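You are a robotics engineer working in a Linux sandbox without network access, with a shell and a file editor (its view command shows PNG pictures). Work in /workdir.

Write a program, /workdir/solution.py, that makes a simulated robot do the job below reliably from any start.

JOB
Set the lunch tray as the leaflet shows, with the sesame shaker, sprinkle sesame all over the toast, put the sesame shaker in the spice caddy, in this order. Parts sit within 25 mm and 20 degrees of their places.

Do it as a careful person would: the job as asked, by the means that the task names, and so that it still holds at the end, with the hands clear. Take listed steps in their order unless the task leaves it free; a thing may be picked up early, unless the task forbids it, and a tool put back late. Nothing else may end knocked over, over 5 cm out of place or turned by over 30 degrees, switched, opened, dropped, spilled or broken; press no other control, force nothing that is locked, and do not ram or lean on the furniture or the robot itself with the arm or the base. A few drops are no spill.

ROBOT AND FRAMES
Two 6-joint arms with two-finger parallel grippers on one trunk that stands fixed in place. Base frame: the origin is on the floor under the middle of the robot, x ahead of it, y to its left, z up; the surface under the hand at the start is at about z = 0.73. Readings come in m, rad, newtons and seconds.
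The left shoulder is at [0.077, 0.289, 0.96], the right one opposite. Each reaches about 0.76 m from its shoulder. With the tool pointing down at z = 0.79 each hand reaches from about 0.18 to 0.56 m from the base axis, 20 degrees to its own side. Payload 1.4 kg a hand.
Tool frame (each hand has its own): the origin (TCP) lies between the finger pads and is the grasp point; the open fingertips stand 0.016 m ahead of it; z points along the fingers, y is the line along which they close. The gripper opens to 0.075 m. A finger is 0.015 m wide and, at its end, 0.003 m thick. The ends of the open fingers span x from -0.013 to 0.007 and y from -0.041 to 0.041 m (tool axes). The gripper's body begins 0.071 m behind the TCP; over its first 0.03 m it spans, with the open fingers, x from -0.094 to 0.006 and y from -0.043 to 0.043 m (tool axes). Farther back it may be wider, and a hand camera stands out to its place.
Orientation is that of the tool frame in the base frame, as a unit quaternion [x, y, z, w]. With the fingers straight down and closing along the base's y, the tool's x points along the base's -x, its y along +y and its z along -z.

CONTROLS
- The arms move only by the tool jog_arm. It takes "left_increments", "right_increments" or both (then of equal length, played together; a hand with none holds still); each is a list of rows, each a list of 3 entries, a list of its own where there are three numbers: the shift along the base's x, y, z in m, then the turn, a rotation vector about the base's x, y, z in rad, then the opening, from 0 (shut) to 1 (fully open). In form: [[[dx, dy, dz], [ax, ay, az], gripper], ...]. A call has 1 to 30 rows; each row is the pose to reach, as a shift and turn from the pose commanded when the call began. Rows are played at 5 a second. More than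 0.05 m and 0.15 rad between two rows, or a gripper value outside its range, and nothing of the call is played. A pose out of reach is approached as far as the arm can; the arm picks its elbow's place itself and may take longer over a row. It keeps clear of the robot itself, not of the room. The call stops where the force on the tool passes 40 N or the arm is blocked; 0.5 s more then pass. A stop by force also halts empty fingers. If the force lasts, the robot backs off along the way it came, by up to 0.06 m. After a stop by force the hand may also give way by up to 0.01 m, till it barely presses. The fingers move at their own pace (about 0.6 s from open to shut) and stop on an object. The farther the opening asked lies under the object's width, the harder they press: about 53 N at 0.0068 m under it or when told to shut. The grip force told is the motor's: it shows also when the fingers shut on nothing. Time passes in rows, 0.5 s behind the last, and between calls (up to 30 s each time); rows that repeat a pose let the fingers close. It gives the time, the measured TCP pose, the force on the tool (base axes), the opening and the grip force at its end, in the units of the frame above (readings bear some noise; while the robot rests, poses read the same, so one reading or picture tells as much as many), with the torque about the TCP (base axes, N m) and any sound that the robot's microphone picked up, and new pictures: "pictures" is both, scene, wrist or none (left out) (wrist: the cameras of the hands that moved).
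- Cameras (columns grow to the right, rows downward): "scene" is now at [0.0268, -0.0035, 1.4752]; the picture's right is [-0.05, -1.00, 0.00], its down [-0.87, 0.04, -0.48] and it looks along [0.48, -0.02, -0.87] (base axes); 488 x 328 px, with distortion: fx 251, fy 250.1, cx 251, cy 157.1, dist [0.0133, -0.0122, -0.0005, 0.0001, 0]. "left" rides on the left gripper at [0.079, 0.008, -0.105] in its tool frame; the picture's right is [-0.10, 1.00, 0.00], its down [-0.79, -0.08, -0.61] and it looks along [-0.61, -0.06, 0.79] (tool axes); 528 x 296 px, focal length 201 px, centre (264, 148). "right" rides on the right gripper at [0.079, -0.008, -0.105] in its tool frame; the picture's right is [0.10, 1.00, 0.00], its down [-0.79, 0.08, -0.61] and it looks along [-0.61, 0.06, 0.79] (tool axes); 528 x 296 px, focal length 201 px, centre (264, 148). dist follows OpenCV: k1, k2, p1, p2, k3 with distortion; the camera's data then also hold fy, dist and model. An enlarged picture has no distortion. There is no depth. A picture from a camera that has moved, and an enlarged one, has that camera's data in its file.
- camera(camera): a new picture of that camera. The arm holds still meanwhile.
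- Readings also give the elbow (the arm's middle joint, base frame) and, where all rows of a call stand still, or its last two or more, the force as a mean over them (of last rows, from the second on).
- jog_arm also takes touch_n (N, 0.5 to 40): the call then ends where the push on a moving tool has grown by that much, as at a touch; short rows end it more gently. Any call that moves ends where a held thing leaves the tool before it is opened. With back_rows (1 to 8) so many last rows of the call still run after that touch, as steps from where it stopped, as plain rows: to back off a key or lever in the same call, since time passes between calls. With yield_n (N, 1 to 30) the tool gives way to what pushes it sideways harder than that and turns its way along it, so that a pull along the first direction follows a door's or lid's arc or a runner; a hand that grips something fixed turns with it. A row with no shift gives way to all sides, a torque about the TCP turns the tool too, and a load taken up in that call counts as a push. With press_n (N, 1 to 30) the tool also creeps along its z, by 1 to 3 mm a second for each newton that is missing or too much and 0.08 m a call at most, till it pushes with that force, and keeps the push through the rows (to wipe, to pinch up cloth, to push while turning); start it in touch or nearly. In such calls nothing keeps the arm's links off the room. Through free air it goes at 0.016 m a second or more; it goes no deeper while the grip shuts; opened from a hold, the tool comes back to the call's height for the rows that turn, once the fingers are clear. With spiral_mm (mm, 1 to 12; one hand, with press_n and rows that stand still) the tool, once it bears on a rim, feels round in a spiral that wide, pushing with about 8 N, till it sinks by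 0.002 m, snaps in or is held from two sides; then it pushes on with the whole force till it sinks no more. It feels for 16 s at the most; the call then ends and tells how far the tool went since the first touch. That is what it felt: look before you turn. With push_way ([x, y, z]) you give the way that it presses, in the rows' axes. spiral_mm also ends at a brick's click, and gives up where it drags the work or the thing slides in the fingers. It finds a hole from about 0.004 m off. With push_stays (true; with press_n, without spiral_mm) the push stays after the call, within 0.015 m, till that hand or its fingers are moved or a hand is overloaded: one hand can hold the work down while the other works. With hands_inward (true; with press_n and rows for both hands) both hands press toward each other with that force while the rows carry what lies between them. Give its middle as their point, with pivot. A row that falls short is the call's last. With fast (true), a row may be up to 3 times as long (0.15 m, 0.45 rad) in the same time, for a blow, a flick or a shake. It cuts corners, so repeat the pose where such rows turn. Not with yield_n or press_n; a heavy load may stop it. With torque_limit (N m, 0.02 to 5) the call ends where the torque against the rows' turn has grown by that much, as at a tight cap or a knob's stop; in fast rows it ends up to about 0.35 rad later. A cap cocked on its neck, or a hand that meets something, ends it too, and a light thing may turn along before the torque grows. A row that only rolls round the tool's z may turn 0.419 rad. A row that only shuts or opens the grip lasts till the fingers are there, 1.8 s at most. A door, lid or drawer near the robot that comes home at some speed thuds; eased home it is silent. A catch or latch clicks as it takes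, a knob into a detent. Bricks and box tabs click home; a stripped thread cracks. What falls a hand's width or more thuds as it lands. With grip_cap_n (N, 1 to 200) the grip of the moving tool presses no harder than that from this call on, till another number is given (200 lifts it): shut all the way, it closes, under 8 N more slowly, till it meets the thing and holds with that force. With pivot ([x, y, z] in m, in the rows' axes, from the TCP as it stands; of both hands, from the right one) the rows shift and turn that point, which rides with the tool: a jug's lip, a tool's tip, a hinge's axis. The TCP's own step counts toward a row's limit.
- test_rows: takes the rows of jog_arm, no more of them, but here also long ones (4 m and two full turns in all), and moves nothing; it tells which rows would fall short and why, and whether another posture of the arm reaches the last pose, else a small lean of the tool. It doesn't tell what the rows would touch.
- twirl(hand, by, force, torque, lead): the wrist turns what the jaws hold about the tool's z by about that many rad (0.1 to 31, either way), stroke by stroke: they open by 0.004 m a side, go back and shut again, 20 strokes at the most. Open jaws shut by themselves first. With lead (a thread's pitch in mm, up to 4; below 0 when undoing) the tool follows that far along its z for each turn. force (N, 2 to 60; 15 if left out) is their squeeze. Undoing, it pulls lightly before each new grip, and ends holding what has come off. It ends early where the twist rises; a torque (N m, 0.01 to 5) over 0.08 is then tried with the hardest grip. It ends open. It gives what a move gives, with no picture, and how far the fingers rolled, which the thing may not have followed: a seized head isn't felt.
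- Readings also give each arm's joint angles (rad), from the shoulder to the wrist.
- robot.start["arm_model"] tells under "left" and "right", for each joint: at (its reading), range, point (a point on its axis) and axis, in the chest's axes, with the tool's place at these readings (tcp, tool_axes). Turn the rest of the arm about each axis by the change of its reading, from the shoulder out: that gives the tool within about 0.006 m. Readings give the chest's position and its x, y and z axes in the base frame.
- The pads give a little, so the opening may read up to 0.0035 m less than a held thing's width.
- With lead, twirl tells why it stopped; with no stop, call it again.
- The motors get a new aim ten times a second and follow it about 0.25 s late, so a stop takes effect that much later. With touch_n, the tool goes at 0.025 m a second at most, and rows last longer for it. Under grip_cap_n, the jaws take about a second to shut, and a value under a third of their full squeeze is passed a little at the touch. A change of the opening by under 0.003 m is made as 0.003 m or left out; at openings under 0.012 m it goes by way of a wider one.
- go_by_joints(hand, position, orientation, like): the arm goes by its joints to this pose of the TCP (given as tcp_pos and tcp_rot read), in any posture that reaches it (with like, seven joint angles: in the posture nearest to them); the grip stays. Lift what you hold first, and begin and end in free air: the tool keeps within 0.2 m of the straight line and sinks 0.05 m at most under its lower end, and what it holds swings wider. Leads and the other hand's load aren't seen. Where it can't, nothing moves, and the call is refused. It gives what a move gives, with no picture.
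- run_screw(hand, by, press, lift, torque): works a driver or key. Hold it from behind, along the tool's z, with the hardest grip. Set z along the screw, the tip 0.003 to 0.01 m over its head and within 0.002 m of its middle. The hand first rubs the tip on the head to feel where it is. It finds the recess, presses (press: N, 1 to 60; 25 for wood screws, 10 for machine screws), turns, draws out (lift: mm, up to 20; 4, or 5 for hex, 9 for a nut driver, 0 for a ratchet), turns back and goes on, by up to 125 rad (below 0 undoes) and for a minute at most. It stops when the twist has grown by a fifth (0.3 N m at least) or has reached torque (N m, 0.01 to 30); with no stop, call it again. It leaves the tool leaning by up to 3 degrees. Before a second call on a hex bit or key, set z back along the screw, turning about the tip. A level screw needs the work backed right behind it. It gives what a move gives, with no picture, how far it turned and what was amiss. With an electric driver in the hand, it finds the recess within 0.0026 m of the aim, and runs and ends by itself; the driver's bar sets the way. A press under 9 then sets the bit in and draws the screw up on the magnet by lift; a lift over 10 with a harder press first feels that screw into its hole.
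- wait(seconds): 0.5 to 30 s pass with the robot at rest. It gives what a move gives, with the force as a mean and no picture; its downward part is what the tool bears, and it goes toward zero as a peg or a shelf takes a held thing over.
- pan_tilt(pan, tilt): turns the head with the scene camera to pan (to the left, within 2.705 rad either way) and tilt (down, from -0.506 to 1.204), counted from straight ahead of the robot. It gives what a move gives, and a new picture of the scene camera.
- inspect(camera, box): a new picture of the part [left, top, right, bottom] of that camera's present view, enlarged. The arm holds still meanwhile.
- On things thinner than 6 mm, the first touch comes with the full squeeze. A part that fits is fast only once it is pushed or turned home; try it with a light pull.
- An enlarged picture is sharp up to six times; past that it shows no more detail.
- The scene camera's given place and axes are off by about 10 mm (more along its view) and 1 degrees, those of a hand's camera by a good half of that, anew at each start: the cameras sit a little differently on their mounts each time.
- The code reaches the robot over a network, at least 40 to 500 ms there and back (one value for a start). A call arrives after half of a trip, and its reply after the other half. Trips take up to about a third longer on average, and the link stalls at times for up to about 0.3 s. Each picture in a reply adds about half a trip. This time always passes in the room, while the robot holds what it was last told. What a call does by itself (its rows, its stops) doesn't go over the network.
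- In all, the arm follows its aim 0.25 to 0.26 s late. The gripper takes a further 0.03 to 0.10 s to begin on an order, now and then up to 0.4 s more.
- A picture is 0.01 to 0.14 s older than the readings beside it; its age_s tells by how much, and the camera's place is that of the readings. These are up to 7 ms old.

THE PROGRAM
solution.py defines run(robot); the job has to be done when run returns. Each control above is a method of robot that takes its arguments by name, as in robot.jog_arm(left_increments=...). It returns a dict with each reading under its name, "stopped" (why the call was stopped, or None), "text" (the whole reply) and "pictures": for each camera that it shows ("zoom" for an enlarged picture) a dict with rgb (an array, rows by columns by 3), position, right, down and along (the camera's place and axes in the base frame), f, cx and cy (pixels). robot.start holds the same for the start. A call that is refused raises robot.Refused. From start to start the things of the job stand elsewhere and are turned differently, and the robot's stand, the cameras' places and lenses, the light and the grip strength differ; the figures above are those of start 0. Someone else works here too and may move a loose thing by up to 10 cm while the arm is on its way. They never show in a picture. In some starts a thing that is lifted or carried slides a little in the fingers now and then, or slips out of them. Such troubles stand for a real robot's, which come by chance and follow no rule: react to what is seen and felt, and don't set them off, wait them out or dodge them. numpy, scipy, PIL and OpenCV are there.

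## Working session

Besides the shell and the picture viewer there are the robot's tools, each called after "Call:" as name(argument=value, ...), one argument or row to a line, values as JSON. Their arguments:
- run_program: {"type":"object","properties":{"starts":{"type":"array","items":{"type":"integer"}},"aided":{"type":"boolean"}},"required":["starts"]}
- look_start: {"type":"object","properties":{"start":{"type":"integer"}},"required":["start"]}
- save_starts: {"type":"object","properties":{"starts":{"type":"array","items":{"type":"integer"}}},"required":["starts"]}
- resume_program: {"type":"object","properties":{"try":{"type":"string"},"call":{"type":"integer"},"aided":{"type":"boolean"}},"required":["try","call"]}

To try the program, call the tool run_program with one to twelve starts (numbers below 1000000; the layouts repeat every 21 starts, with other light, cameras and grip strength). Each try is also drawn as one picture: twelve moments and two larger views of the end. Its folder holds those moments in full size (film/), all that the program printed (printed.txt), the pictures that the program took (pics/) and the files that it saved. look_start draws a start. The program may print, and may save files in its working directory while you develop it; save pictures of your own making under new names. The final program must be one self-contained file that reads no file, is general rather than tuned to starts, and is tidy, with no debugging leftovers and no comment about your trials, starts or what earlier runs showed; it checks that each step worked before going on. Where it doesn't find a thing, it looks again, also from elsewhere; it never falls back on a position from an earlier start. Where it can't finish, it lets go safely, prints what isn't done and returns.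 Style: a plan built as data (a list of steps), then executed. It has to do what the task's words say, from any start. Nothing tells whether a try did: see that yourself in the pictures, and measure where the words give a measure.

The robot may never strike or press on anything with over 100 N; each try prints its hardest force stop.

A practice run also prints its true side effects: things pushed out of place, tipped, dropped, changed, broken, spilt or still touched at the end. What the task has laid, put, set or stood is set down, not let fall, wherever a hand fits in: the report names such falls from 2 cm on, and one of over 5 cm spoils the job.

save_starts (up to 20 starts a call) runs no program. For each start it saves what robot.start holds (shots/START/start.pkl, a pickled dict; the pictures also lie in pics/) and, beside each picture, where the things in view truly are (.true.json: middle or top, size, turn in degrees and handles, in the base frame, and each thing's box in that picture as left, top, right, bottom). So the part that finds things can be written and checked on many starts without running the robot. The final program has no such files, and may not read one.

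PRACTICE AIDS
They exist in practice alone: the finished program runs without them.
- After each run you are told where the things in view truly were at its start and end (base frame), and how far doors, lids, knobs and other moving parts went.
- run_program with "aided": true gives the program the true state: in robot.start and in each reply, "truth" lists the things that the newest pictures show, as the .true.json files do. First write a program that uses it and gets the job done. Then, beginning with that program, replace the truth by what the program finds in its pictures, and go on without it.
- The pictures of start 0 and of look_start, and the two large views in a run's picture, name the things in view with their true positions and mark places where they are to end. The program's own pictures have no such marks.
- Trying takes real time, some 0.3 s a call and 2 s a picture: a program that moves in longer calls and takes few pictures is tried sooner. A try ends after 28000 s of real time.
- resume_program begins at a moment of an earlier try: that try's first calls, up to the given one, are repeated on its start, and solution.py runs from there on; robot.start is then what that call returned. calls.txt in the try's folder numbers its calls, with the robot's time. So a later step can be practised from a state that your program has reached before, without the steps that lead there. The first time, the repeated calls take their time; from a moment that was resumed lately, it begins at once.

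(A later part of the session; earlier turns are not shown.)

```bash
cd /workdir; cat src/h_job.py; cat dev/log.py; cat tools/sum.sh
```

```text
# ---------------------------------------------------------------- handling things

def take(world, arm, name, grip):
    """Comes down on a thing, looking on the way, grips it and lifts it clear."""
    hold = HOLDS[name]

    def over():
        return standoff(name, world.poses[name], world.poses[name] @ grip)

    stops = route(arm, arm.joints(over())[0], world.poses, hold.opening)
    arm.opening = hold.opening
    arm.follow(joint_line(*stops[:-1]))
    world.look(arm, name)
    arm.reach(over(), 0.03, 0.003)
    world.look(arm, name)
    arm.reach(over(), within=0.002)
    arm.reach(world.poses[name] @ grip)
    close_on(arm, name)
    arm.held, arm.grip = name, inverse(world.poses[name]) @ arm.tool
    world.taken.add(name)
    start = world.poses[name]
    rise = rise_needed(apply(start, thing_points(name))[None], without(world.poses, name))[0]
    hover(world, arm, lambda: shifted(start, max(rise, 0.012) * UP))


def close_on(arm, name):
    """Grips a thing. The fingers land up to a millimetre off their aim, so a frail one is felt for, ever narrower."""
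    hold = HOLDS[name]
    for opening in hold.width + np.linspace(0.0006, -0.0004, 40) if hold.frail else [0.0]:
        if hold.frail:
            arm.fingers(opening + 0.0035)
        arm.fingers(opening, hold.force)
        if arm.feels(name, 0.6) and not (hold.frail and arm.width > hold.width - 0.00025):
            return
    arm.fingers(hold.opening)
    raise Trouble(f"the fingers didn't close on the {name}")


def hover(world, arm, goal, anchor=None):
    """Brings the held thing to a pose nearby, and corrects that till the camera sees it there and level."""
    points = thing_points(arm.held)
    for _ in range(4):
        arm.reach(goal() @ arm.grip, 0.008, 0.002)
        world.look(arm, anchor)
        if abs(apply(world.poses[arm.held], points) - apply(goal(), points)).max() < 0.004:
            return


def carry(world, arm, goal):
    """Brings the held thing over a goal; returns the turn about its axis that suits there, or None if none does."""
    name, start = arm.held, upright(arm.tool @ inverse(arm.grip))
    others, spins = without(world.poses, name), spins_of(name)
    costs = grip_costs(arm, name, goal, release_pose(name, goal, spins @ arm.grip), release_width(name), others, 0.0)
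    costs += [0.15 * abs(wrap(yaw_of(goal @ spin) - yaw_of(start))) for spin in spins]
    for k in np.argsort(costs)[:np.isfinite(costs).sum()]:
        if travel(world, arm, goal @ spins[k]):
            return spins[k]
    return None


def travel(world, arm, goal):
    """Carries the held thing upright to just over a pose, if there is a way."""
    start = shifted(upright(arm.tool @ inverse(arm.grip)), -0.012 * UP)
    way = carry_route(arm, arm.held, arm.grip, start, goal, without(world.poses, arm.held))
    if way:
        arm.follow(joint_line(arm.q, way[1][0]), 0.01)
        arm.follow(way[1], HOLDS[arm.held].speed)
        world.put(arm.held, arm.tool @ inverse(arm.grip))
    return bool(way)


def set_down(world, arm, goal, anchor=None):
    """Lowers the held thing from over its goal, looking on the way, and lets it go."""
    name = arm.held
    world.look(arm, anchor)
    height = world.poses[name][2, 3] - goal()[2, 3]
    for stop in (height, 0.02) if height > 0.04 else (height,):
        hover(world, arm, lambda: shifted(goal(), max(stop, 0.012) * UP), anchor)
    tool = release_pose(name, goal(), arm.grip)
    arm.reach(shifted(tool, 0.004 * UP), 0.008)
    arm.follow(joint_line(arm.q, arm.joints(shifted(tool, -0.0015 * UP))[0]), 0.004)
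    let_go(world, arm, goal())


def let_go(world, arm, pose):
    name, arm.held = arm.held, None
    arm.fingers(max(arm.width + 0.011, 0.013))
    world.put(name, pose)
    arm.follow(joint_line(arm.q, arm.joints(standoff(name, pose, arm.tool))[0]), 0.012)


def hold_aside(world, arm):
    """Brings the held thing over a free spot on the arm's own side, and returns its pose on that spot."""
    spots = free_spots(arm.held, world.poses)
    spots = spots[np.argsort(np.linalg.norm(spots[:, :2] - [0.3, 0.45 * SIDE[arm.hand]], axis=1))]
    for spot, turned in product(spread_out(spots, 40), (0.0, -0.6, 0.6)):
        pose = frame(spot, about(2, yaw_of(arm.tool @ inverse(arm.grip)) + turned))
        spin = carry(world, arm, pose)
        if spin is not None:
            return pose @ spin
    raise Trouble(f"no free spot for the {arm.held}")


def set_aside(world, arm):
    pose = hold_aside(world, arm)
    set_down(world, arm, lambda: pose)


def fetch(world, name, goal, further=None):
    """The arm that holds a thing with a grip that suits its goal; a thing that has none is moved to where it has."""
    for _ in range(5):
        for arm in world.arms:
            if arm.held == name:
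                return arm
        world.require(name)
        choice, relay = choose_grip(world.arms, name, world.poses[name], goal(), world.poses, further), None
        if choice is None and name != "straw":
            relay = choose_relay(world.arms, name, goal(), world.poses, further)
            choice = relay is not None and choose_grip(world.arms, name, world.poses[name], relay, world.poses)
        if not choice:
            break
        _, arm, grip = choice
        if not arm.calibrated:
            world.calibrate(arm)
            world.park(arm)
            continue
        take(world, arm, name, grip)
        if relay is not None:
            spin = carry(world, arm, relay)
            if spin is None:
                raise Trouble(f"no way to carry the {name}")
            set_down(world, arm, lambda: relay @ spin)
            world.survey()
    raise Trouble(f"no grip for the {name}")


def bring(world, step, further=None):
    """Holds a step's thing over its place; returns the arm and that place's pose as a function."""
    def goal():
        return world.poses[step.anchor] @ frame(step.place)

    for _ in range(2):
        arm = fetch(world, step.thing, goal, further)
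        spin = carry(world, arm, goal())
        if spin is not None:
            return arm, lambda: goal() @ spin
        if step.thing != "straw":
            set_aside(world, arm)
            world.survey()
    raise Trouble(f"no way to carry the {step.thing}")


def set_thing(world, step):
    arm, goal = bring(world, step)
    set_down(world, arm, goal, step.anchor)


# ---------------------------------------------------------------- the straw

PECK_DEPTH, PECK_GAIN, PECK_RISE, TEST_DEPTH = 0.004, 0.0006, 0.012, 0.012


def straw_end(world, arm):
    """Where an enlarged picture shows the straw to end on the milk's top, from the hole: toward the camera, across.

    Also returns those two directions, and the line of sight scaled to sink by 1.
    """
    view = world.hand_view(arm, arm.box_round(apply(world.poses["milk"], [0, 0, MILK_TOP]), 130))
    spreads = {"milk": looseness(0.003, 0.003, 0.003, 0.02)}
    poses, seen, _ = fit(view, {"milk": world.poses["milk"]}, spreads, reaches=(24, 16, 10, 6, 4, 3))
    hole = apply(poses["milk"], [0, 0, MILK_TOP])
    sight = hole - view.pose[:3, 3]
    toward = unit(-sight * [1, 1, 0])
    axes = np.array([toward, np.cross(UP, toward)])
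    straw = cv2.morphologyEx(np.uint8(view.layer("rosy") > 0.5), cv2.MORPH_OPEN, np.ones((5, 5)))
    points = (view.on_level(np.argwhere(straw)[:, ::-1], hole[2]) - hole) @ axes.T
    points = points[np.linalg.norm(points, axis=1) < 0.024]
    if seen["milk"][0] < 0.3 or not len(points):
        raise Trouble("the straw and its hole aren't both seen")
    farthest = points[:, 0].max()
    return np.array([farthest, points[points[:, 0] > farthest - 0.004, 1].mean()]), axes, sight / -sight[2]


def enter_hole(world, arm):
    """Pecks at the milk's top, aiming anew from where the tip came down, till the straw is in the hole.

    A tip that only seems to be in slides up in the fingers when it is pushed, and then leaves the hole with the
    hand's first step back. Returns how far the straw has slid in such tests.
    """
    tip = (arm.tool @ inverse(arm.grip))[:3, 3]
    end, axes, sight = straw_end(world, arm)
    shift = ([STRAW_RADIUS, 0] - end) @ axes + sight * (tip[2] - world.poses["milk"][2, 3] - MILK_TOP) - PECK_DEPTH * UP
    slid = 0.0
    while slid < 0.045:
        arm.creep(tip, (shift[2] + PECK_RISE) * UP, shift + PECK_RISE * UP, shift)
        end, axes, _ = straw_end(world, arm)
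        shift, slid = 0.7 * ([STRAW_RADIUS, 0] - end) @ axes - PECK_GAIN * UP, slid + PECK_GAIN
        if np.all(abs(end - [0.0031, 0]) < [0.001, 0.0013]):
            back = 0.008 * UP + 0.005 * np.sign(end[1]) * axes[1]
            arm.creep(tip, -TEST_DEPTH * UP)
            arm.creep(tip, back[2] * UP, back)
            if np.all(abs(straw_end(world, arm)[0] - [0.0025, 0]) < 0.0022):
                return slid
            shift, slid = shift - back, slid + TEST_DEPTH
    raise Trouble("the straw doesn't find the hole")


def stick_in(world, step):
    """Brings the straw over its hole and into it, and slides it to the bottom."""
    arm, goal = bring(world, step, sight_cost)
    if world.look(arm, step.anchor)["straw"][0] < 0.3:
        arm.held = None
        raise Trouble("the straw isn't in the fingers")
    hover(world, arm, lambda: shifted(goal(), (MILK_TOP - SEAT + 0.012) * UP), step.anchor)
    slid = enter_hole(world, arm)
    tool = goal() @ arm.grip
    room = apply(tool, finger_points(arm.width))[:, 2].min() - (world.poses["milk"][2, 3] + MILK_TOP + 0.008)
    arm.follow(joint_line(arm.q, arm.joints(shifted(tool, -min(slid, room) * UP))[0]), 0.006)
    let_go(world, arm, goal())


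# ---------------------------------------------------------------- the sesame

SHAKE = 0.045
ENOUGH_SEEDS = 16


def dose(world, arm, way, spot, tip, shakes):
    """Tips the shaker that far over one of the toast's spots, shakes it and sets it upright again."""
    def shakers():
        return cleared(arm, arm.grip, tipped(world.poses["toast"], TOAST_SPOTS[[spot, spot]], [tip - 0.15, tip], *way),
                       world.poses)

    if not travel(world, arm, shifted(shakers()[0], -0.012 * UP)):
        raise Trouble("no way to carry the shaker to the toast")
    world.look(arm, "plate")
    poses = shakers()
    path = arm.joints(poses @ arm.grip)[0]
    back = arm.joints(shifted(poses[-1], -SHAKE * poses[-1, :3, 2]) @ arm.grip)[0]
    arm.follow(path[:-1], 0.03)
    try:
        arm.follow(path[-1:], 0.01)
        arm.play([back, path[-1]] * shakes, fast=True)
    finally:
        if arm.held:
            arm.follow(path[-2::-1], 0.03)


def sprinkle(world, step):
    """Gives the toast's barest spot a dose at a time, and tips the shaker farther while too little comes out."""
    arm = fetch(world, step.thing, lambda: world.poses[step.thing] if "caddy" in world.missing else
                world.poses["caddy"] @ frame([0, 0, CADDY_FLOOR]), lambda arm, grip: choose_pour(arm, grip, world.poses)[0])
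    cost, way = choose_pour(arm, arm.grip, world.poses)
    if not np.isfinite(cost):
        set_aside(world, arm)
        raise Trouble("the shaker can't be tipped over the toast with this grip")
    hold_aside(world, arm)
    tip, counts, idle = LEAST_TIP, world.seed_counts(), 0
    while counts.min() < ENOUGH_SEEDS and idle < 4:
        dose(world, arm, way, np.argmin(counts + [8, 0, 0, 0, 0, 4, 4, 4, 4]), tip, 1 + idle)
        hold_aside(world, arm)
        before, counts = counts, world.seed_counts()
        gain = np.sum(counts - before)
        idle += tip == MOST_TIP and gain < 10
        tip = min(tip + np.radians(np.interp(gain, [5, 35], [2.0, 0.0])), MOST_TIP)
    world.sprinkled = counts.min() >= ENOUGH_SEEDS / 3


# ---------------------------------------------------------------- the job

class Step(NamedTuple):
    """What is done with a thing, and its place in the frame of an anchor; the tray's x is the leaflet's right."""
    act: Callable
    thing: str
    anchor: str
    place: tuple = (0.0, 0.0, 0.0)


PLAN = [
    Step(set_thing, "plate", "tray", (-0.072, -0.031, TRAY_FLOOR)),
    Step(set_thing, "bowl", "tray", (0.106, -0.025, TRAY_FLOOR)),
    Step(set_thing, "salad", "tray", (0.025, 0.082, TRAY_FLOOR)),
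    Step(set_thing, "milk", "tray", (0.135, 0.089, TRAY_FLOOR)),
    Step(stick_in, "straw", "milk", (0.0, 0.0, SEAT)),
    Step(set_thing, "mandarin", "tray", (-0.134, 0.097, TRAY_FLOOR)),
    Step(set_thing, "jelly", "tray", (-0.062, 0.099, TRAY_FLOOR)),
    Step(set_thing, "spoon", "tray", (0.086, -0.107, TRAY_FLOOR)),
    Step(sprinkle, "shaker", "toast"),
    Step(set_thing, "shaker", "caddy", (0.0, 0.0, CADDY_FLOOR)),
]
TRIES = 6


def is_done(world, step):
    """Whether the latest pictures show a step's result."""
    if step.act is sprinkle:
        return world.sprinkled
    if world.missing & {step.thing, step.anchor} or any(arm.held == step.thing for arm in world.arms):
        return False
    off = inverse(world.poses[step.anchor] @ frame(step.place)) @ world.poses[step.thing]
    period = SHAPES[step.thing].period
    return np.linalg.norm(off[:2, 3]) < 0.016 and (not period or abs(wrap(yaw_of(off), period)) < np.radians(13))


def work(world, step):
    for arm in world.arms:
        if arm.held not in (None, step.thing):
            set_aside(world, arm)
    world.require(step.anchor)
    if not any(arm.held for arm in world.arms):
        world.require(step.thing)
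    if not is_done(world, step):
        step.act(world, step)


def attempt(action, *arguments):
    """Runs an action and tells whether it went through."""
    try:
        action(*arguments)
    except Trouble as trouble:
        print(f"Trouble: {trouble}")
        return False
    return True


def run(robot):
    """Does the first step whose result isn't seen, and looks again, till all are done or out of tries."""
    world, tries = World(robot), dict.fromkeys(PLAN, TRIES)
    while True:
        attempt(world.survey)
        left = [step for step in PLAN if not is_done(world, step)]
        step = next((step for step in left if tries[step]), None)
        if step is None:
            break
        tries[step] -= 1
        if not attempt(work, world, step):
            for arm in world.arms:
                if arm.held:
                    attempt(hold_aside, world, arm)
            if not any(arm.held for arm in world.arms):
                world.missing.add(step.thing)
    for arm in world.arms:
        if not arm.held or attempt(set_aside, world, arm):
            attempt(world.park, arm)
    for step in left:
        print(f"Not done: {step.act.__name__} {step.thing}, {step.anchor}")

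# ---- dev logging (not part of the final program)
import pickle,sys,traceback,time
NAMES={'tray':'lunch tray','plate':'toast plate','bowl':'goulash bowl','salad':'sprout salad dish','milk':'small milk pack','mandarin':'mandarin','jelly':'grape jelly cup','spoon':'school spoon','straw':'drinking straw','shaker':'sesame shaker','caddy':'caddy','toast':'honey toast'}
np.set_printoptions(precision=1,suppress=True,linewidth=200)
LOG=open('log.txt','w'); STATE={'n':0,'truth':{},'pic':0,'clock':0}
def log(*a): print('[%d]'%STATE['n'],*a,file=LOG,flush=True)
def _tr(r):
    for t in r.get('truth',None) or []:
        old=STATE['truth'].get(t['name']); STATE['truth'][t['name']]=t
        if old and t['name']!='honey toast' and NAMES.get(STATE.get('last'))!=t['name']:
            a,b=(np.array(x.get('centre',x.get('top'))) for x in (old,t))
            if np.linalg.norm(a-b)>0.005: log('  MOVED',t['name'],a*1000,'->',b*1000,'tilt',t.get('tilt'),'yaw',old.get('yaw'),t.get('yaw'))
class Spy:
    def __init__(s,robot):
        s.r=robot; s.start=robot.start; s.Refused=robot.Refused; _tr(robot.start)
        if not all(h in s.start.get('pictures',{}) for h in SIDE):
            rs={h:robot.camera(camera=h) for h in SIDE}; s.start={**s.start,**rs['left'],'pictures':{h:rs[h]['pictures'][h] for h in SIDE}}
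    def __getattr__(s,k):
        f=getattr(s.r,k)
        def g(**kw):
            r=f(**kw); STATE['n']+=1; STATE['reply']=r; _tr(r)
            for h in SIDE:
                if h+'_force' in r: STATE[h]=np.array(r[h+'_force'])
            extra=[l for l in r.get('text','').split('\n') if not l.startswith(('left_','right_','clock','chest','head','left joints','right joints'))]
            if k not in('inspect','camera','pan_tilt','test_rows') and (extra or r.get('stopped')): log('  !',k,r.get('stopped'),' | '.join(extra)[:300])
            return r
        return g
def truth_of(n):
    t=STATE['truth'].get(NAMES.get(n))
    return '' if not t else 'TRUE %s z0 %s tilt %s yaw %s'%(t.get('centre',t.get('top')),t.get('foot_top_z',[0])[0],t.get('tilt'),t.get('yaw'))
def overlay(view,poses,tag):
    im=np.clip(view.rgb,0,255).astype(np.uint8); im[view.blocked>0]=im[view.blocked>0]//4*3
    for name,col,pts,nrm in visible_edges(view,poses,list(poses)):
        for u in view.project(pts): cv2.circle(im,tuple(np.round(u*16).astype(int)),12,(0,255,255),-1,cv2.LINE_AA,4)
    cv2.putText(im,'%d %s'%(STATE['n'],tag),(4,28),0,0.45,(255,0,255),1,cv2.LINE_AA)
    cv2.imwrite('v%03d.jpg'%STATE['n'],im[...,::-1],[1,88])
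def wrap_after(owner,name,after,before=None):
    f=getattr(owner,name) if not isinstance(owner,dict) else owner[name]
    def g(*a,**k):
        if before: before(*a,**k)
        out=f(*a,**k)
        if after: after(out,*a,**k)
        return out
    if isinstance(owner,dict): owner[name]=g
    else: setattr(owner,name,g)
G=globals()
def _ti(self,*a): Exception.__init__(self,*a); log('TROUBLE',*a)
Trouble.__init__=_ti
def _hv(out,w,arm,box=None): STATE['view']=out; STATE['before']=arm.tool; STATE['fits']=[]
wrap_after(World,'hand_view',_hv)
def _fit(out,*a,**k): STATE.setdefault('fits',[]).append(out)
wrap_after(G,'fit',_fit)
_look0=World.look
def _look(w,arm,target=None):
    try: return _look0(w,arm,target)
    finally:
        d=gap(STATE['before'],arm.tool)*1000; n=arm.held or target; s=''; seen={}
        for f in STATE['fits']: seen.update(f[1])
        if n in w.poses: s='%s pos %s tilt %.1f %s'%(n,w.poses[n][:3,3]*1000,np.degrees(tilt_of(w.poses[n])),truth_of(n))
        log('look',arm.hand[0],target,'d',d.round().astype(int),' '.join('%s %.2f/%d'%(k[:3],*v) for k,v in seen.items() if v[1]),'|',s)
        overlay(STATE['view'],w.shaped(),str(n))
World.look=_look
def _se(out,w,arm):
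    m=STATE['fits'][-1][0]['milk']; st=arm.tool@inverse(arm.grip); v=STATE['view']
    cv2.imwrite('e%03d.png'%STATE['n'],cv2.getRectSubPix(np.clip(v.rgb,0,255).astype(np.uint8),(140,140),tuple(v.project(apply(m,[0,0,MILK_TOP]))))[...,::-1])
    t=STATE['truth'].get(NAMES['straw'])
    log('end',out[0]*1000,'read z %.1f seen z %.1f'%((st-w.poses['milk'])[2,3]*1000-72,(st-m)[2,3]*1000-72),'F',STATE[arm.hand],t and 'true z %.0f tilt %s'%(t['foot_top_z'][0]*1000-806,t['tilt']))
wrap_after(G,'straw_end',_se)
wrap_after(G,'enter_hole',lambda out,*a: log('ENTER',out))
wrap_after(G,'sticks_out',lambda out,*a: log('sticks_out',out))
def _scan(out,w,view,names,camera=None):
    pickle.dump(dict(jpg=cv2.imencode('.jpg',np.clip(view.rgb,0,255).astype(np.uint8),[1,97])[1],blocked=np.packbits(view.blocked>0),pose=view.pose,f=view.f,centre=view.centre,poses=dict(w.poses),truth=dict(STATE['truth']),missing=set(w.missing)),open('s%03d.pkl'%STATE['n'],'wb'))
    log('scan missing',w.missing or '',' '.join('%s%.2f'%(k[:3],v) for k,v in STATE.pop('sc',{}).items())); overlay(view,{k:v for k,v in w.poses.items() if k in SHAPES},'scan')
wrap_after(World,'scan',_scan)
def _det(out,view,name,*a,**k): STATE.setdefault('sc',{})[name]=out[0]
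wrap_after(G,'detect',_det)
def _reach(out,arm,tool,*a,**k):
    e=gap(arm.tool,tool)*1000
    if np.linalg.norm(e[:3])>2.5 or abs(STATE[arm.hand]).max()>7: log('  reach err',e,'F',STATE[arm.hand])
wrap_after(Arm,'reach',_reach)
def _fing(out,arm,opening,force=200):
  if not 0.005<opening<0.011 or arm.squeeze>0.3: log('  fingers %.3f'%opening,'width %.4f'%arm.width,'grip',STATE['reply'][arm.hand+'_grip_force'],'F',STATE[arm.hand])
wrap_after(Arm,'fingers',_fing)
def _mount(out,view,tool,width): log('mount',None if out is None else gap(inverse(tool)@view.given,out)*1000)
wrap_after(G,'fit_mount',_mount)
def _take(w,arm,name,grip): STATE['last']=None; log('TAKE',name,arm.hand,'tilt %.0f'%(180-np.degrees(tilt_of(grip))),'at',grip[:3,3]*1000,'cpu %.0f'%time.process_time())
wrap_after(G,'take',None,_take)
def _hov(w,arm,*a,**k): STATE['last']=arm.held
wrap_after(G,'hover',None,_hov)
wrap_after(G,'choose_relay',lambda out,*a,**k: log('RELAY',None if out is None else out[:3,3]*1000))
wrap_after(G,'carry_route',lambda out,*a,**k: STATE.__setitem__('way',out))
wrap_after(G,'travel',lambda out,w,arm,g: out and log('  travel heights',(STATE['way'][2]-TABLE)*1000,'cost %.2f'%STATE['way'][0]))
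def _specks(out,plan):
    im=np.clip(plan,0,255).astype(np.uint8); raw=im.copy()
    for u in out: im[u[1],u[0]]=(0,255,255)
    cv2.imwrite('t%03d.png'%STATE['n'],np.hstack([raw,im])[...,::-1]); STATE['specks']=out
wrap_after(G,'specks',_specks)
def _bare(out,w):
    t=w.poses['toast']; s=STATE['specks']*0.0006+t[:2,3]-0.1; s=s[np.linalg.norm(s-w.poses['plate'][:2,3],axis=1)<0.083]
    on=(abs((s-t[:2,3])@t[:2,:2])<[0.058,0.052]).all(1); old=STATE.get('seeds'); STATE['seeds']=s; txt=''
    if old is not None and len(s) and len(old) and 'dose' in STATE:
        new=s[np.linalg.norm(s[:,None]-old,axis=2).min(1)>0.0012]; way,spot=STATE['dose']
        if len(new)>25: txt='new %d off %s'%(len(new),((np.median(new,0)-apply(t,TOAST_SPOTS[spot]*INWARD)[:2])@about(2,way[0])[:2,:2]*1000).round())
    log('seeds',out,'n',len(s),'on',on.sum(),txt)
wrap_after(World,'seed_counts',_bare)
def _cl(out,*a): STATE['cl']=out
wrap_after(G,'cleared',_cl)
def _dose(out,w,arm,way,spot,tip,shakes):
    STATE['dose']=(way,spot); log('  dose spot',spot,'tip %.1f'%np.degrees(tip),'way',np.degrees(way),'mouth %.0f'%((apply(STATE['cl'][-1],MOUTH)[2]-w.poses['toast'][2,3]-0.02)*1000))
wrap_after(G,'dose',_dose)
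_run0=run
def run(robot):
    try: _run0(Spy(robot))
    except Exception: print(traceback.format_exc()[-600:])
    log('END cpu %.0f'%time.process_time())
    T=STATE['truth']
    if 'lunch tray' in T:
        t=T['lunch tray']; y=np.radians(t['yaw']); y=np.radians(-125)+wrap(y+np.radians(125),np.pi); tr=frame(t['centre'],about(2,y))
        log('FINAL',' '.join('%s%s'%(s.thing[:3],((apply(inverse(tr),T[NAMES[s.thing]]['centre'])-s.place)[:2]*1000).round().astype(int)) for s in PLAN if s.anchor=='tray'))
#!/bin/bash
# summary of runs: tools/sum.sh 040
for d in /workdir/runs/$1_start*; do echo "== ${d##*/}"; grep -E "TROUBLE|RELAY|MOVED|FINAL|END|scan missing \{|  ! |ENTER" $d/log.txt | cut -c1-170 | awk '{k=$2 $3 $4 $5 $6 $7; if (c[k]++<2) print}' | head -${2:-14}; grep seeds $d/log.txt | tail -1 | cut -c1-90; echo "doses $(grep -c dose $d/log.txt) $(grep dose $d/log.txt | tail -1 | cut -c1-80)"; done
```

```bash
cd /workdir; ls runs | tail -12; ls runs/040_start4 | head -20; tools/sum.sh 040 24
```

```text
034_start4
034_start7
034_start8
035_start0
036_start0
037_start0
038_start0
039_start0
040_start1
040_start2
040_start3
040_start4
calls.txt
e224.png
e226.png
e228.png
e230.png
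e233.png
film
film.png
log.txt
pics
printed.txt
s010.pkl
s057.pkl
s097.pkl
s131.pkl
s161.pkl
s244.pkl
s269.pkl
s272.pkl
s276.pkl
== 040_start1
[201] ENTER 0.0018
[447]   ! jog_arm stopped in row 15 (left hand): the held thing left the tool; the commanded pose is now the measured one stopped in row 15 (left hand): the held thing le
[447] TROUBLE the shaker slipped out of the fingers
[456] scan missing {'shaker'} tra0.64 lea1.00 pla0.84 toa0.75 bow0.78 mil0.66 jel0.86 man0.89 sal0.96 spo1.00 sha0.23 cad0.87
[459] scan missing {'shaker'} sha0.03
[463] scan missing {'shaker'} sha0.23
[468] scan missing {'shaker'} sha0.25
[474] scan missing {'shaker'} sha0.20
[479] scan missing {'shaker'} sha0.07
[483] scan missing {'shaker'} sha0.02
[484] TROUBLE the shaker isn't found
[490] scan missing {'shaker'} tra0.65 lea1.00 pla0.84 toa0.75 bow0.76 mil0.63 jel0.86 man0.90 sal0.96 spo1.00 sha0.24 cad0.88
[493] scan missing {'shaker'} sha0.02
[497] scan missing {'shaker'} sha0.24
[506] TROUBLE the shaker isn't where it was
[513] scan missing {'shaker'} tra0.65 lea1.00 pla0.84 toa0.75 bow0.76 mil0.65 jel0.86 man0.89 sal0.96 spo1.00 sha0.24 cad0.88
[520] scan missing {'shaker'} sha0.22
[530] TROUBLE the shaker isn't where it was
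[538] scan missing {'shaker'} tra0.66 lea1.00 pla0.84 toa0.75 bow0.75 mil0.66 jel0.87 man0.89 sal0.96 spo1.00 sha0.24 cad0.88
[541] scan missing {'shaker'} sha0.01
[545] scan missing {'shaker'} sha0.26
[561] scan missing {'shaker'} tra0.66 lea1.00 pla0.84 toa0.75 bow0.76 mil0.65 jel0.86 man0.89 sal0.96 spo1.00 sha0.24 cad0.88
[568] scan missing {'shaker'} sha0.26
[596] scan missing {'shaker'} tra0.66 lea1.00 pla0.85 toa0.75 bow0.78 mil0.65 jel0.87 man0.90 sal0.97 spo1.00 sha0.24 cad0.87
[437] seeds [16  9 12 11 10 18 22 13 16] n 389 on 209 new 138 off [-2. 13.]
doses 6 [432]   dose spot 3 tip 123.9 way [225.  15.] mouth 146
== 040_start2
[30]   MOVED toast plate [321. 273. 740.] -> [327. 272. 740.] tilt 0 yaw -90.0 -93.0
[100]   MOVED sprout salad dish [ 404. -391.  747.] -> [ 415. -392.  762.] tilt 34 yaw -92.0 -91.0
[101]   MOVED sprout salad dish [ 415. -392.  762.] -> [ 409. -392.  764.] tilt 39 yaw -91.0 -92.0
[102]   MOVED sprout salad dish [ 409. -392.  764.] -> [ 417. -392.  763.] tilt 35 yaw -92.0 -92.0
[102] TROUBLE the fingers didn't close on the salad
[103]   MOVED sprout salad dish [ 417. -392.  763.] -> [ 429. -392.  747.] tilt 0 yaw -92.0 -78.0
[201]   MOVED straw holder [ 579. -337.  747.] -> [ 587. -336.  747.] tilt 0 yaw -78.0 -78.0
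[224] ENTER 0.0006
[380] TROUBLE the shaker can't be tipped over the toast with this grip
[407]   MOVED toast plate [351. -30. 744.] -> [351. -48. 744.] tilt 0 yaw -92.0 -94.0
[408] TROUBLE the plate isn't where it was
[442]   MOVED toast plate [351. -48. 744.] -> [358. -46. 745.] tilt 1 yaw -94.0 -89.0
[442]   MOVED sprout salad dish [ 457. -128.  751.] -> [ 467. -133.  751.] tilt 0 yaw -76.0 -80.0
[451]   ! jog_arm None right hand out of reach, approached as far as the arm can: row 8 (row 8: the arm would meet the other arm; short by 0.02 m and 0.017 rad)
[451] TROUBLE the right arm was stopped: out of reach
[518]   MOVED toast plate [348. -30. 744.] -> [347. -44. 744.] tilt 0 yaw -73.0 -75.0
[527]   MOVED lunch tray [ 376. -104.  738.] -> [374. -95. 738.] tilt 0 yaw -92.0 -93.0
[527]   MOVED toast plate [347. -44. 744.] -> [347.  -9. 744.] tilt 0 yaw -75.0 -75.0
[527]   MOVED goulash bowl [ 348. -210.  762.] -> [ 344. -200.  762.] tilt 0 yaw -12.0 -13.0
[527]   MOVED sprout salad dish [ 467. -133.  751.] -> [ 464. -126.  751.] tilt 0 yaw -80.0 -81.0
[527]   MOVED small milk pack [ 463. -241.  770.] -> [ 458. -234.  770.] tilt 0 yaw -92.0 -93.0
[527]   MOVED mandarin [475.  24. 754.] -> [475.  31. 754.] tilt 0 yaw -21.0 -22.0
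[527]   MOVED grape jelly cup [479. -44. 751.] -> [477. -37. 751.] tilt 0 yaw -49.0 -50.0
[527]   MOVED school spoon [ 267. -186.  738.] -> [ 263. -176.  738.] tilt 0 yaw -92.0 -93.0
[1105] seeds [28 24 28 18 27 19 28 42 70] n 591 on 375 new 169 off [-17.  -2.]
doses 10 [1101]   dose spot 2 tip 124.8 way [75. 15.] mouth 61
== 040_start3
[25]   MOVED toast plate [352. 397. 740.] -> [361. 403. 740.] tilt 0 yaw -77.0 -70.0
[103]   MOVED sprout salad dish [ 478. -189.  747.] -> [ 483. -190.  749.] tilt 3 yaw -101.0 -108.0
[191] ENTER 0.0006
[267] RELAY [ 420. -180.  730.]
[312]   MOVED school spoon [ 410. -164.  734.] -> [ 404. -161.  734.] tilt 2 yaw -118.0 -117.0
[362] TROUBLE no way to carry the shaker to the toast
[373] TROUBLE no way to carry the shaker to the toast
[443] END cpu 39
[443] FINAL pla[ 1 -1] bow[1 0] sal[ 0 -2] mil[1 0] man[-1 -4] jel[ 1 -1] spo[5 1]
[417] seeds [0 0 0 0 0 0 0 0 0] n 48 on 7 
doses 0 
== 040_start4
[233] ENTER 0.0018
[261]   ! jog_arm stopped in row 19 (right hand): the held thing left the tool; the commanded pose is now the measured one stopped in row 19 (right hand): the held thing 
[261] TROUBLE the mandarin slipped out of the fingers
[269] scan missing {'mandarin'} tra0.76 lea1.00 pla0.92 toa0.73 bow0.75 mil0.67 jel0.86 man0.37 sal0.95 spo1.00 sha0.64 cad0.83
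[272] scan missing {'mandarin'} man0.00
[276] scan missing {'mandarin'} man0.00
[281] scan missing {'mandarin'} man0.06
[287] scan missing {'mandarin'} man0.01
[292] scan missing {'mandarin'} man0.01
[297] TROUBLE the mandarin isn't found
[303] scan missing {'mandarin'} tra0.74 lea1.00 pla0.92 toa0.73 bow0.73 mil0.72 jel0.86 man0.37 sal0.93 spo1.00 sha0.64 cad0.83
[315] scan missing {'mandarin'} man0.07
[326] scan missing {'mandarin'} man0.02
[331] TROUBLE the mandarin isn't found
[337] scan missing {'mandarin'} tra0.74 lea1.00 pla0.93 toa0.73 bow0.73 mil0.72 jel0.87 man0.37 sal0.94 spo1.00 sha0.63 cad0.85
[349] scan missing {'mandarin'} man0.08
[371] scan missing {'mandarin'} tra0.74 lea1.00 pla0.92 toa0.73 bow0.73 mil0.72 jel0.87 man0.37 sal0.94 spo1.00 sha0.63 cad0.83
[383] scan missing {'mandarin'} man0.08
[405] scan missing {'mandarin'} tra0.74 lea1.00 pla0.93 toa0.73 bow0.72 mil0.72 jel0.86 man0.37 sal0.94 spo1.00 sha0.63 cad0.83
[417] scan missing {'mandarin'} man0.05
[455]   MOVED mandarin [ 376. -313.  750.] -> [ 373. -308.  750.] tilt 0 yaw 28.0 40.0
[474] scan missing {'mandarin'} tra0.73 lea1.00 pla0.93 toa0.73 bow0.75 mil0.68 jel0.91 man0.38 sal0.94 spo1.00 sha0.65 cad0.84
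[497]   MOVED mandarin [ 373. -308.  750.] -> [ 291. -275.  750.] tilt 0 yaw 40.0 20.0
[498]   MOVED mandarin [ 291. -275.  750.] -> [ 149. -409.   22.] tilt 159 yaw 20.0 34.0
[674] seeds [27 22 16 25 17 40 40 26 24] n 445 on 340 new 119 off [-12.   3.]
doses 12 [671]   dose spot 1 tip 131.3 way [ 45. 330.] mouth 75
```

```bash
cd /workdir; grep -n "" runs/040_start4/log.txt | awk -F'[][]' '$2>=244 && $2<=270' | cut -c1-260; sed -n 250,264p runs/040_start4/calls.txt | cut -c1-260; grep -n "" runs/040_start4/log.txt | awk -F'[][]' '$2>=440 && $2<=500' | cut -c1-220
```

```text
75:[244] sticks_out True
76:[244] scan missing  tra0.76 lea1.00 pla0.92 toa0.73 bow0.72 mil0.72 jel0.88 man0.53 sal0.95 spo1.00 sha0.65 cad0.84
77:[244] TAKE mandarin right tilt 34 at [-3.1 -1.8 24.6] cpu 14
78:[247] look r mandarin d [ 0  1  0  9 -1 -1] tra 0.48/25 pla 0.84/25 bow 0.48/31 mil 0.47/15 jel 0.34/32 man 0.70/30 sal 0.50/4 spo 0.97/33 sha 0.82/11 cad 0.62/16 | mandarin pos [ 382.3 -583.6  730. ] tilt 0.0 TRUE [0.352, -0.597, 0.75] z0 0.73 tilt 0 yaw 2
79:[249] look r mandarin d [ 0  0  0 -2  0  0] tra 0.19/16 pla 0.69/16 bow 0.32/38 mil 0.33/9 jel 0.31/32 man 0.90/40 sal 0.00/4 spo 0.89/35 | mandarin pos [ 382.5 -584.   730. ] tilt 0.0 TRUE [0.352, -0.597, 0.75] z0 0.73 tilt 0 yaw 27.0
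80:[254]   fingers 0.000 width 0.0516 grip 5.9 F [-0.3  1.4  0.1]
81:[256] look r None d [0 1 0 3 0 2] tra 0.00/16 pla 0.22/9 bow 0.28/43 mil 0.13/15 jel 0.60/5 sal 0.00/5 spo 0.79/14 sha 0.73/11 man 0.71/31 | mandarin pos [ 380.5 -579.1  741.5] tilt 3.3 TRUE [0.349, -0.593, 0.762] z0 0.742 tilt 0 yaw 26.0
82:[259] look r None d [ 0  0  0  0 -1  1] tra 0.00/17 pla 0.56/9 bow 0.12/42 mil 0.11/18 jel 0.18/11 sal 0.00/6 sha 0.60/10 man 0.62/32 | mandarin pos [ 381.5 -582.3  741.9] tilt 0.9 TRUE [0.35, -0.596, 0.764] z0 0.742 tilt 3 yaw 26.0
83:[261]   ! jog_arm stopped in row 19 (right hand): the held thing left the tool; the commanded pose is now the measured one stopped in row 19 (right hand): the held thing left the tool; the commanded pose is now the measured one
84:[261] TROUBLE the mandarin slipped out of the fingers
85:[269] sticks_out True
86:[269] scan missing {'mandarin'} tra0.76 lea1.00 pla0.92 toa0.73 bow0.75 mil0.67 jel0.86 man0.37 sal0.95 spo1.00 sha0.64 cad0.83
250 423.1 s jog_arm
251 425.5 s jog_arm
252 426.9 s jog_arm
253 428.3 s jog_arm
254 431.9 s jog_arm
255 433.7 s jog_arm
256 433.8 s camera
257 435.9 s jog_arm
258 437.3 s jog_arm
259 437.4 s camera
260 439.0 s jog_arm
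261 443.6 s jog_arm
262 447.6 s jog_arm
263 452.0 s jog_arm
264 452.1 s inspect
163:[441] look r jelly d [0 0 0 0 0 0] jel 0.85/47 | jelly pos [ 640.  -492.9  730. ] tilt 0.0 TRUE [0.609, -0.509, 0.747] z0 0.73 tilt 0 yaw -65.0
164:[443] look r jelly d [ 0  0 -1  0  1  0] jel 0.73/60 | jelly pos [ 639.1 -493.8  730.2] tilt 0.0 TRUE [0.609, -0.509, 0.747] z0 0.73 tilt 0 yaw -65.0
165:[448]   fingers 0.000 width 0.0501 grip 7.2 F [-2.5  1.   1.2]
166:[451] look r None d [0 0 0 0 0 0] jel 0.52/56 | jelly pos [ 639.8 -496.8  744.4] tilt 2.1 TRUE [0.61, -0.509, 0.758] z0 0.741 tilt 0 yaw -65.0
167:[453] look r None d [0 0 0 0 0 0] jel 0.52/56 | jelly pos [ 637.7 -495.5  741.9] tilt 0.7 TRUE [0.609, -0.508, 0.755] z0 0.738 tilt 2 yaw -65.0
168:[455]   MOVED mandarin [ 376. -313.  750.] -> [ 373. -308.  750.] tilt 0 yaw 28.0 40.0
169:[456]   travel heights [22.6 52. ] cost 0.53
170:[457] look r tray d [-1  0 -1  0  3 -1] tra 0.91/35 mil 0.60/50 sal 0.78/59 sha 0.78/18 cad 0.71/7 jel 0.55/56 | jelly pos [513.8  27.  782.6] tilt 4.5 TRUE [0.488, 0.012, 0.798] z0 0.777 tilt 7 yaw -63.0
171:[459] look r tray d [-1  1  0  0  2  4] tra 0.87/31 pla 1.00/22 mil 0.62/52 sal 0.75/61 sha 0.76/17 cad 0.62/13 jel 0.59/54 | jelly pos [508.8  25.6 783.6] tilt 2.0 TRUE [0.484, 0.013, 0.799] z0 0.78 tilt 4 yaw -62.0
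172:[461] look r tray d [0 0 0 0 0 0] tra 0.83/29 pla 1.00/65 mil 0.48/27 sal 0.51/45 sha 0.68/19 cad 0.62/8 jel 0.46/56 | jelly pos [513.   24.9 753.5] tilt 1.3 TRUE [0.487, 0.012, 0.769] z0 0.751 tilt 2 yaw -62.0
173:[465]   fingers 0.061 width 0.0609 grip 0.1 F [-0.5 -0.9  1.4]
174:[474] sticks_out True
175:[474] scan missing {'mandarin'} tra0.73 lea1.00 pla0.93 toa0.73 bow0.75 mil0.68 jel0.91 man0.38 sal0.94 spo1.00 sha0.65 cad0.84
176:[474] TAKE spoon right tilt 24 at [-10.6  -0.   17.9] cpu 27
177:[477] look r spoon d [0 0 0 0 3 3] tra 0.45/29 bow 0.38/8 spo 0.96/55 | spoon pos [ 558.7 -458.5  742. ] tilt 0.0 TRUE [0.528, -0.474, 0.746] z0 0.742 tilt 0 yaw -100.0
178:[481] look r spoon d [ 0  0 -1  1  0  0] spo 0.94/90 | spoon pos [ 557.2 -460.1  742.1] tilt 0.0 TRUE [0.528, -0.474, 0.746] z0 0.742 tilt 0 yaw -100.0
179:[484]   reach err [-2.7  0.4 -0.7 -1.6 13.3  1.3] F [ 1.6 -0.3 -2.2]
180:[487]   reach err [  2.4  -0.5   2.3   0.3 -12.2  -7. ] F [ 1.6 -0.3 -0.8]
181:[488]   fingers 0.000 width 0.0123 grip 25.2 F [-3.9  0.3  0.5]
182:[491]   reach err [ 3.2  0.6 -0.2 -1.  -8.8 -0.6] F [ 4.5 -0.2 -2. ]
183:[492] look r None d [0 0 0 0 0 0] spo 0.90/60 | spoon pos [ 554.5 -459.2  760.6] tilt 2.4 TRUE [0.525, -0.473, 0.764] z0 0.76 tilt 1 yaw -100.0
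184:[495] look r None d [0 0 0 0 0 0] spo 0.88/60 | spoon pos [ 557.8 -459.1  760.3] tilt 0.5 TRUE [0.528, -0.473, 0.764] z0 0.756 tilt 3 yaw -100.0
185:[497]   MOVED mandarin [ 373. -308.  750.] -> [ 291. -275.  750.] tilt 0 yaw 40.0 20.0
186:[498]   MOVED mandarin [ 291. -275.  750.] -> [ 149. -409.   22.] tilt 159 yaw 20.0 34.0
187:[498]   ! jog_arm None heard: thud, thud
188:[498]   travel heights [30.3 29.8] cost 0.30
189:[499] look r tray d [ 0 -1  1 -2 -2  0] tra 1.00/25 pla 0.84/43 bow 0.97/40 jel 0.00/12 sal 0.65/20 spo 0.92/59 | spoon pos [ 309.2 -135.3  763.3] tilt 1.9 TRUE [0.284, -0.148, 0.767] z0 0.76 tilt 2 yaw -88.0
```

View /workdir/runs/040_start4/v269.jpg

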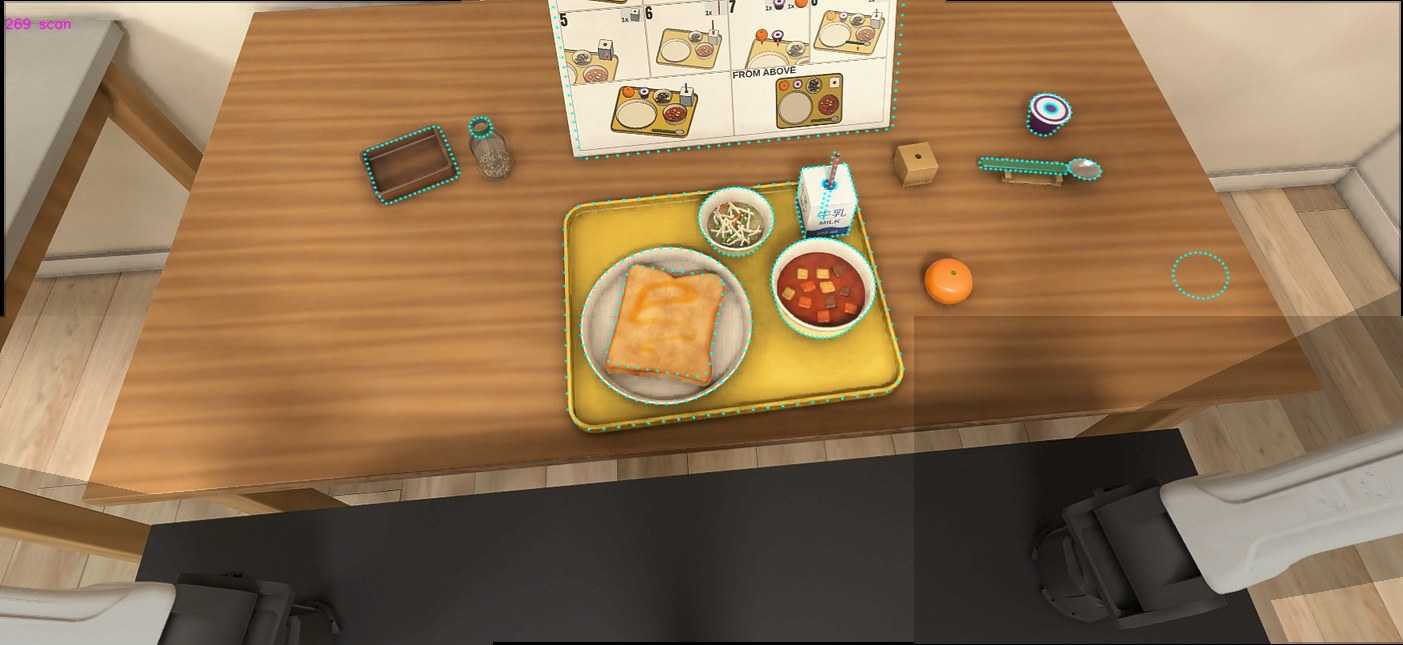

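```bash
cd /workdir; L(){ awk -F'[][]' -v a=$2 -v b=$3 '$2>=a && $2<=b' runs/$1/log.txt | cut -c1-${4:-230}; }; L 040_start1 330 450 200 | grep -v "^\[[0-9]*\] look l None" | head -50; sed -n 433,448p runs/040_start1/calls.txt; grep -i -E "side effect|slip|fell|drop" -r runs/040_start1/printed.txt | head -3
```

```text
[330]   fingers 0.000 width 0.0412 grip 23.3 F [-0.7 -0.2  1.9]
[340]   travel heights [12.5 12. ] cost 0.19
[341] seeds [0 0 0 0 0 0 0 0 0] n 88 on 12 
[345]   travel heights [12.9 48. ] cost 0.48
[346] look l plate d [ 0  1  0 -2 -2 -1] tra 0.52/23 pla 0.75/36 bow 0.14/36 mil 0.29/45 sal 0.58/43 spo 0.28/18 sha 0.72/18 | shaker pos [346.2  83.8 778.2] tilt 0.6 TRUE [0.335, 0.097, 0.82] z0 0.77
[352]   dose spot 1 tip 118.0 way [225.  15.] mouth 118
[356]   travel heights [48.8 12. ] cost 0.48
[357] seeds [1 3 1 0 0 0 0 0 4] n 111 on 26 new 33 off [-19.  24.]
[361]   travel heights [12.8 47.9] cost 0.48
[362] look l plate d [ 0  0  0  1  0 -2] tra 0.58/24 pla 0.86/36 bow 0.16/37 mil 0.29/45 sal 0.60/45 spo 0.21/19 sha 0.72/18 | shaker pos [347.   83.  779.8] tilt 0.2 TRUE [0.336, 0.096, 0.821] z0 0.7
[368]   dose spot 3 tip 119.7 way [225.  15.] mouth 126
[372]   travel heights [49. 12.] cost 0.49
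[373] seeds [1 3 1 1 0 2 0 1 5] n 123 on 36 new 34 off [ 5. 32.]
[377]   travel heights [13. 48.] cost 0.48
[378] look l plate d [ 0  0  0 -2 -3 -2] tra 0.57/23 pla 0.81/36 bow 0.24/37 mil 0.30/46 sal 0.56/45 spo 0.11/19 sha 1.00/18 | shaker pos [344.9  81.7 774.9] tilt 0.1 TRUE [0.337, 0.098, 0.815] z0 0.7
[384]   dose spot 4 tip 121.7 way [225.  15.] mouth 82
[388]   travel heights [49. 12.] cost 0.49
[389] seeds [ 8  7  3  2 13  4 18  5  6] n 216 on 101 new 125 off [-2. -6.]
[393]   travel heights [12. 48.] cost 0.49
[394] look l plate d [ 0  0  0 -1 -1 -1] tra 0.56/25 pla 0.82/67 bow 0.16/37 mil 0.33/45 sal 0.59/44 spo 0.00/20 sha 0.78/18 | shaker pos [345.8  84.3 780.1] tilt 0.4 TRUE [0.338, 0.101, 0.821] z0 0.7
[400]   dose spot 3 tip 121.7 way [225.  15.] mouth 136
[404]   travel heights [46.2 12. ] cost 0.49
[405] seeds [12  8  3  8 11 11 20  9 12] n 274 on 138 new 110 off [6. 5.]
[409]   travel heights [12.4 48. ] cost 0.49
[410] look l plate d [ 0  0  0 -2 -2 -1] tra 0.60/25 pla 0.88/68 bow 0.19/37 mil 0.31/45 sal 0.59/44 spo 0.16/19 sha 0.89/18 | shaker pos [344.2  85.1 777.2] tilt 0.4 TRUE [0.337, 0.101, 0.818] z0 0.7
[416]   dose spot 2 tip 122.2 way [225.  15.] mouth 66
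[420]   travel heights [49.7 12. ] cost 0.49
[421] seeds [15  7 10  6 12 10 22  7 14] n 330 on 171 new 110 off [5. 6.]
[425]   travel heights [12.  48.1] cost 0.49
[426] look l plate d [ 0  0  0 -1 -2 -1] tra 0.70/23 pla 0.87/68 bow 0.24/38 mil 0.33/46 sal 0.59/44 spo 0.20/20 sha 0.89/18 | shaker pos [345.5  83.9 778.4] tilt 0.1 TRUE [0.338, 0.1, 0.819] z0 0.776
[432]   dose spot 3 tip 123.9 way [225.  15.] mouth 146
[436]   travel heights [46.6 12. ] cost 0.49
[437] seeds [16  9 12 11 10 18 22 13 16] n 389 on 209 new 138 off [-2. 13.]
[441]   travel heights [12. 48.] cost 0.48
[442] look l plate d [ 0  0  0 -1 -1 -1] tra 0.56/27 pla 0.87/67 bow 0.23/40 mil 0.33/46 sal 0.57/42 spo 0.30/20 sha 0.89/18 | shaker pos [345.3  82.7 776. ] tilt 0.2 TRUE [0.338, 0.099, 0.817] z0 0.7
[447]   ! jog_arm stopped in row 15 (left hand): the held thing left the tool; the commanded pose is now the measured one stopped in row 15 (left hand): the held thing left the tool; the commanded pos
[447] TROUBLE the shaker slipped out of the fingers
433 941.8 s jog_arm
434 947.1 s jog_arm
435 952.5 s jog_arm
436 958.1 s jog_arm
437 958.2 s inspect
438 959.8 s jog_arm
439 965.1 s jog_arm
440 970.3 s jog_arm
441 975.9 s jog_arm
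442 976.0 s camera
443 980.8 s jog_arm
444 985.8 s jog_arm
445 988.8 s jog_arm
446 990.2 s jog_arm
447 993.9 s jog_arm
448 998.5 s jog_arm
Trouble: the shaker slipped out of the fingers
```

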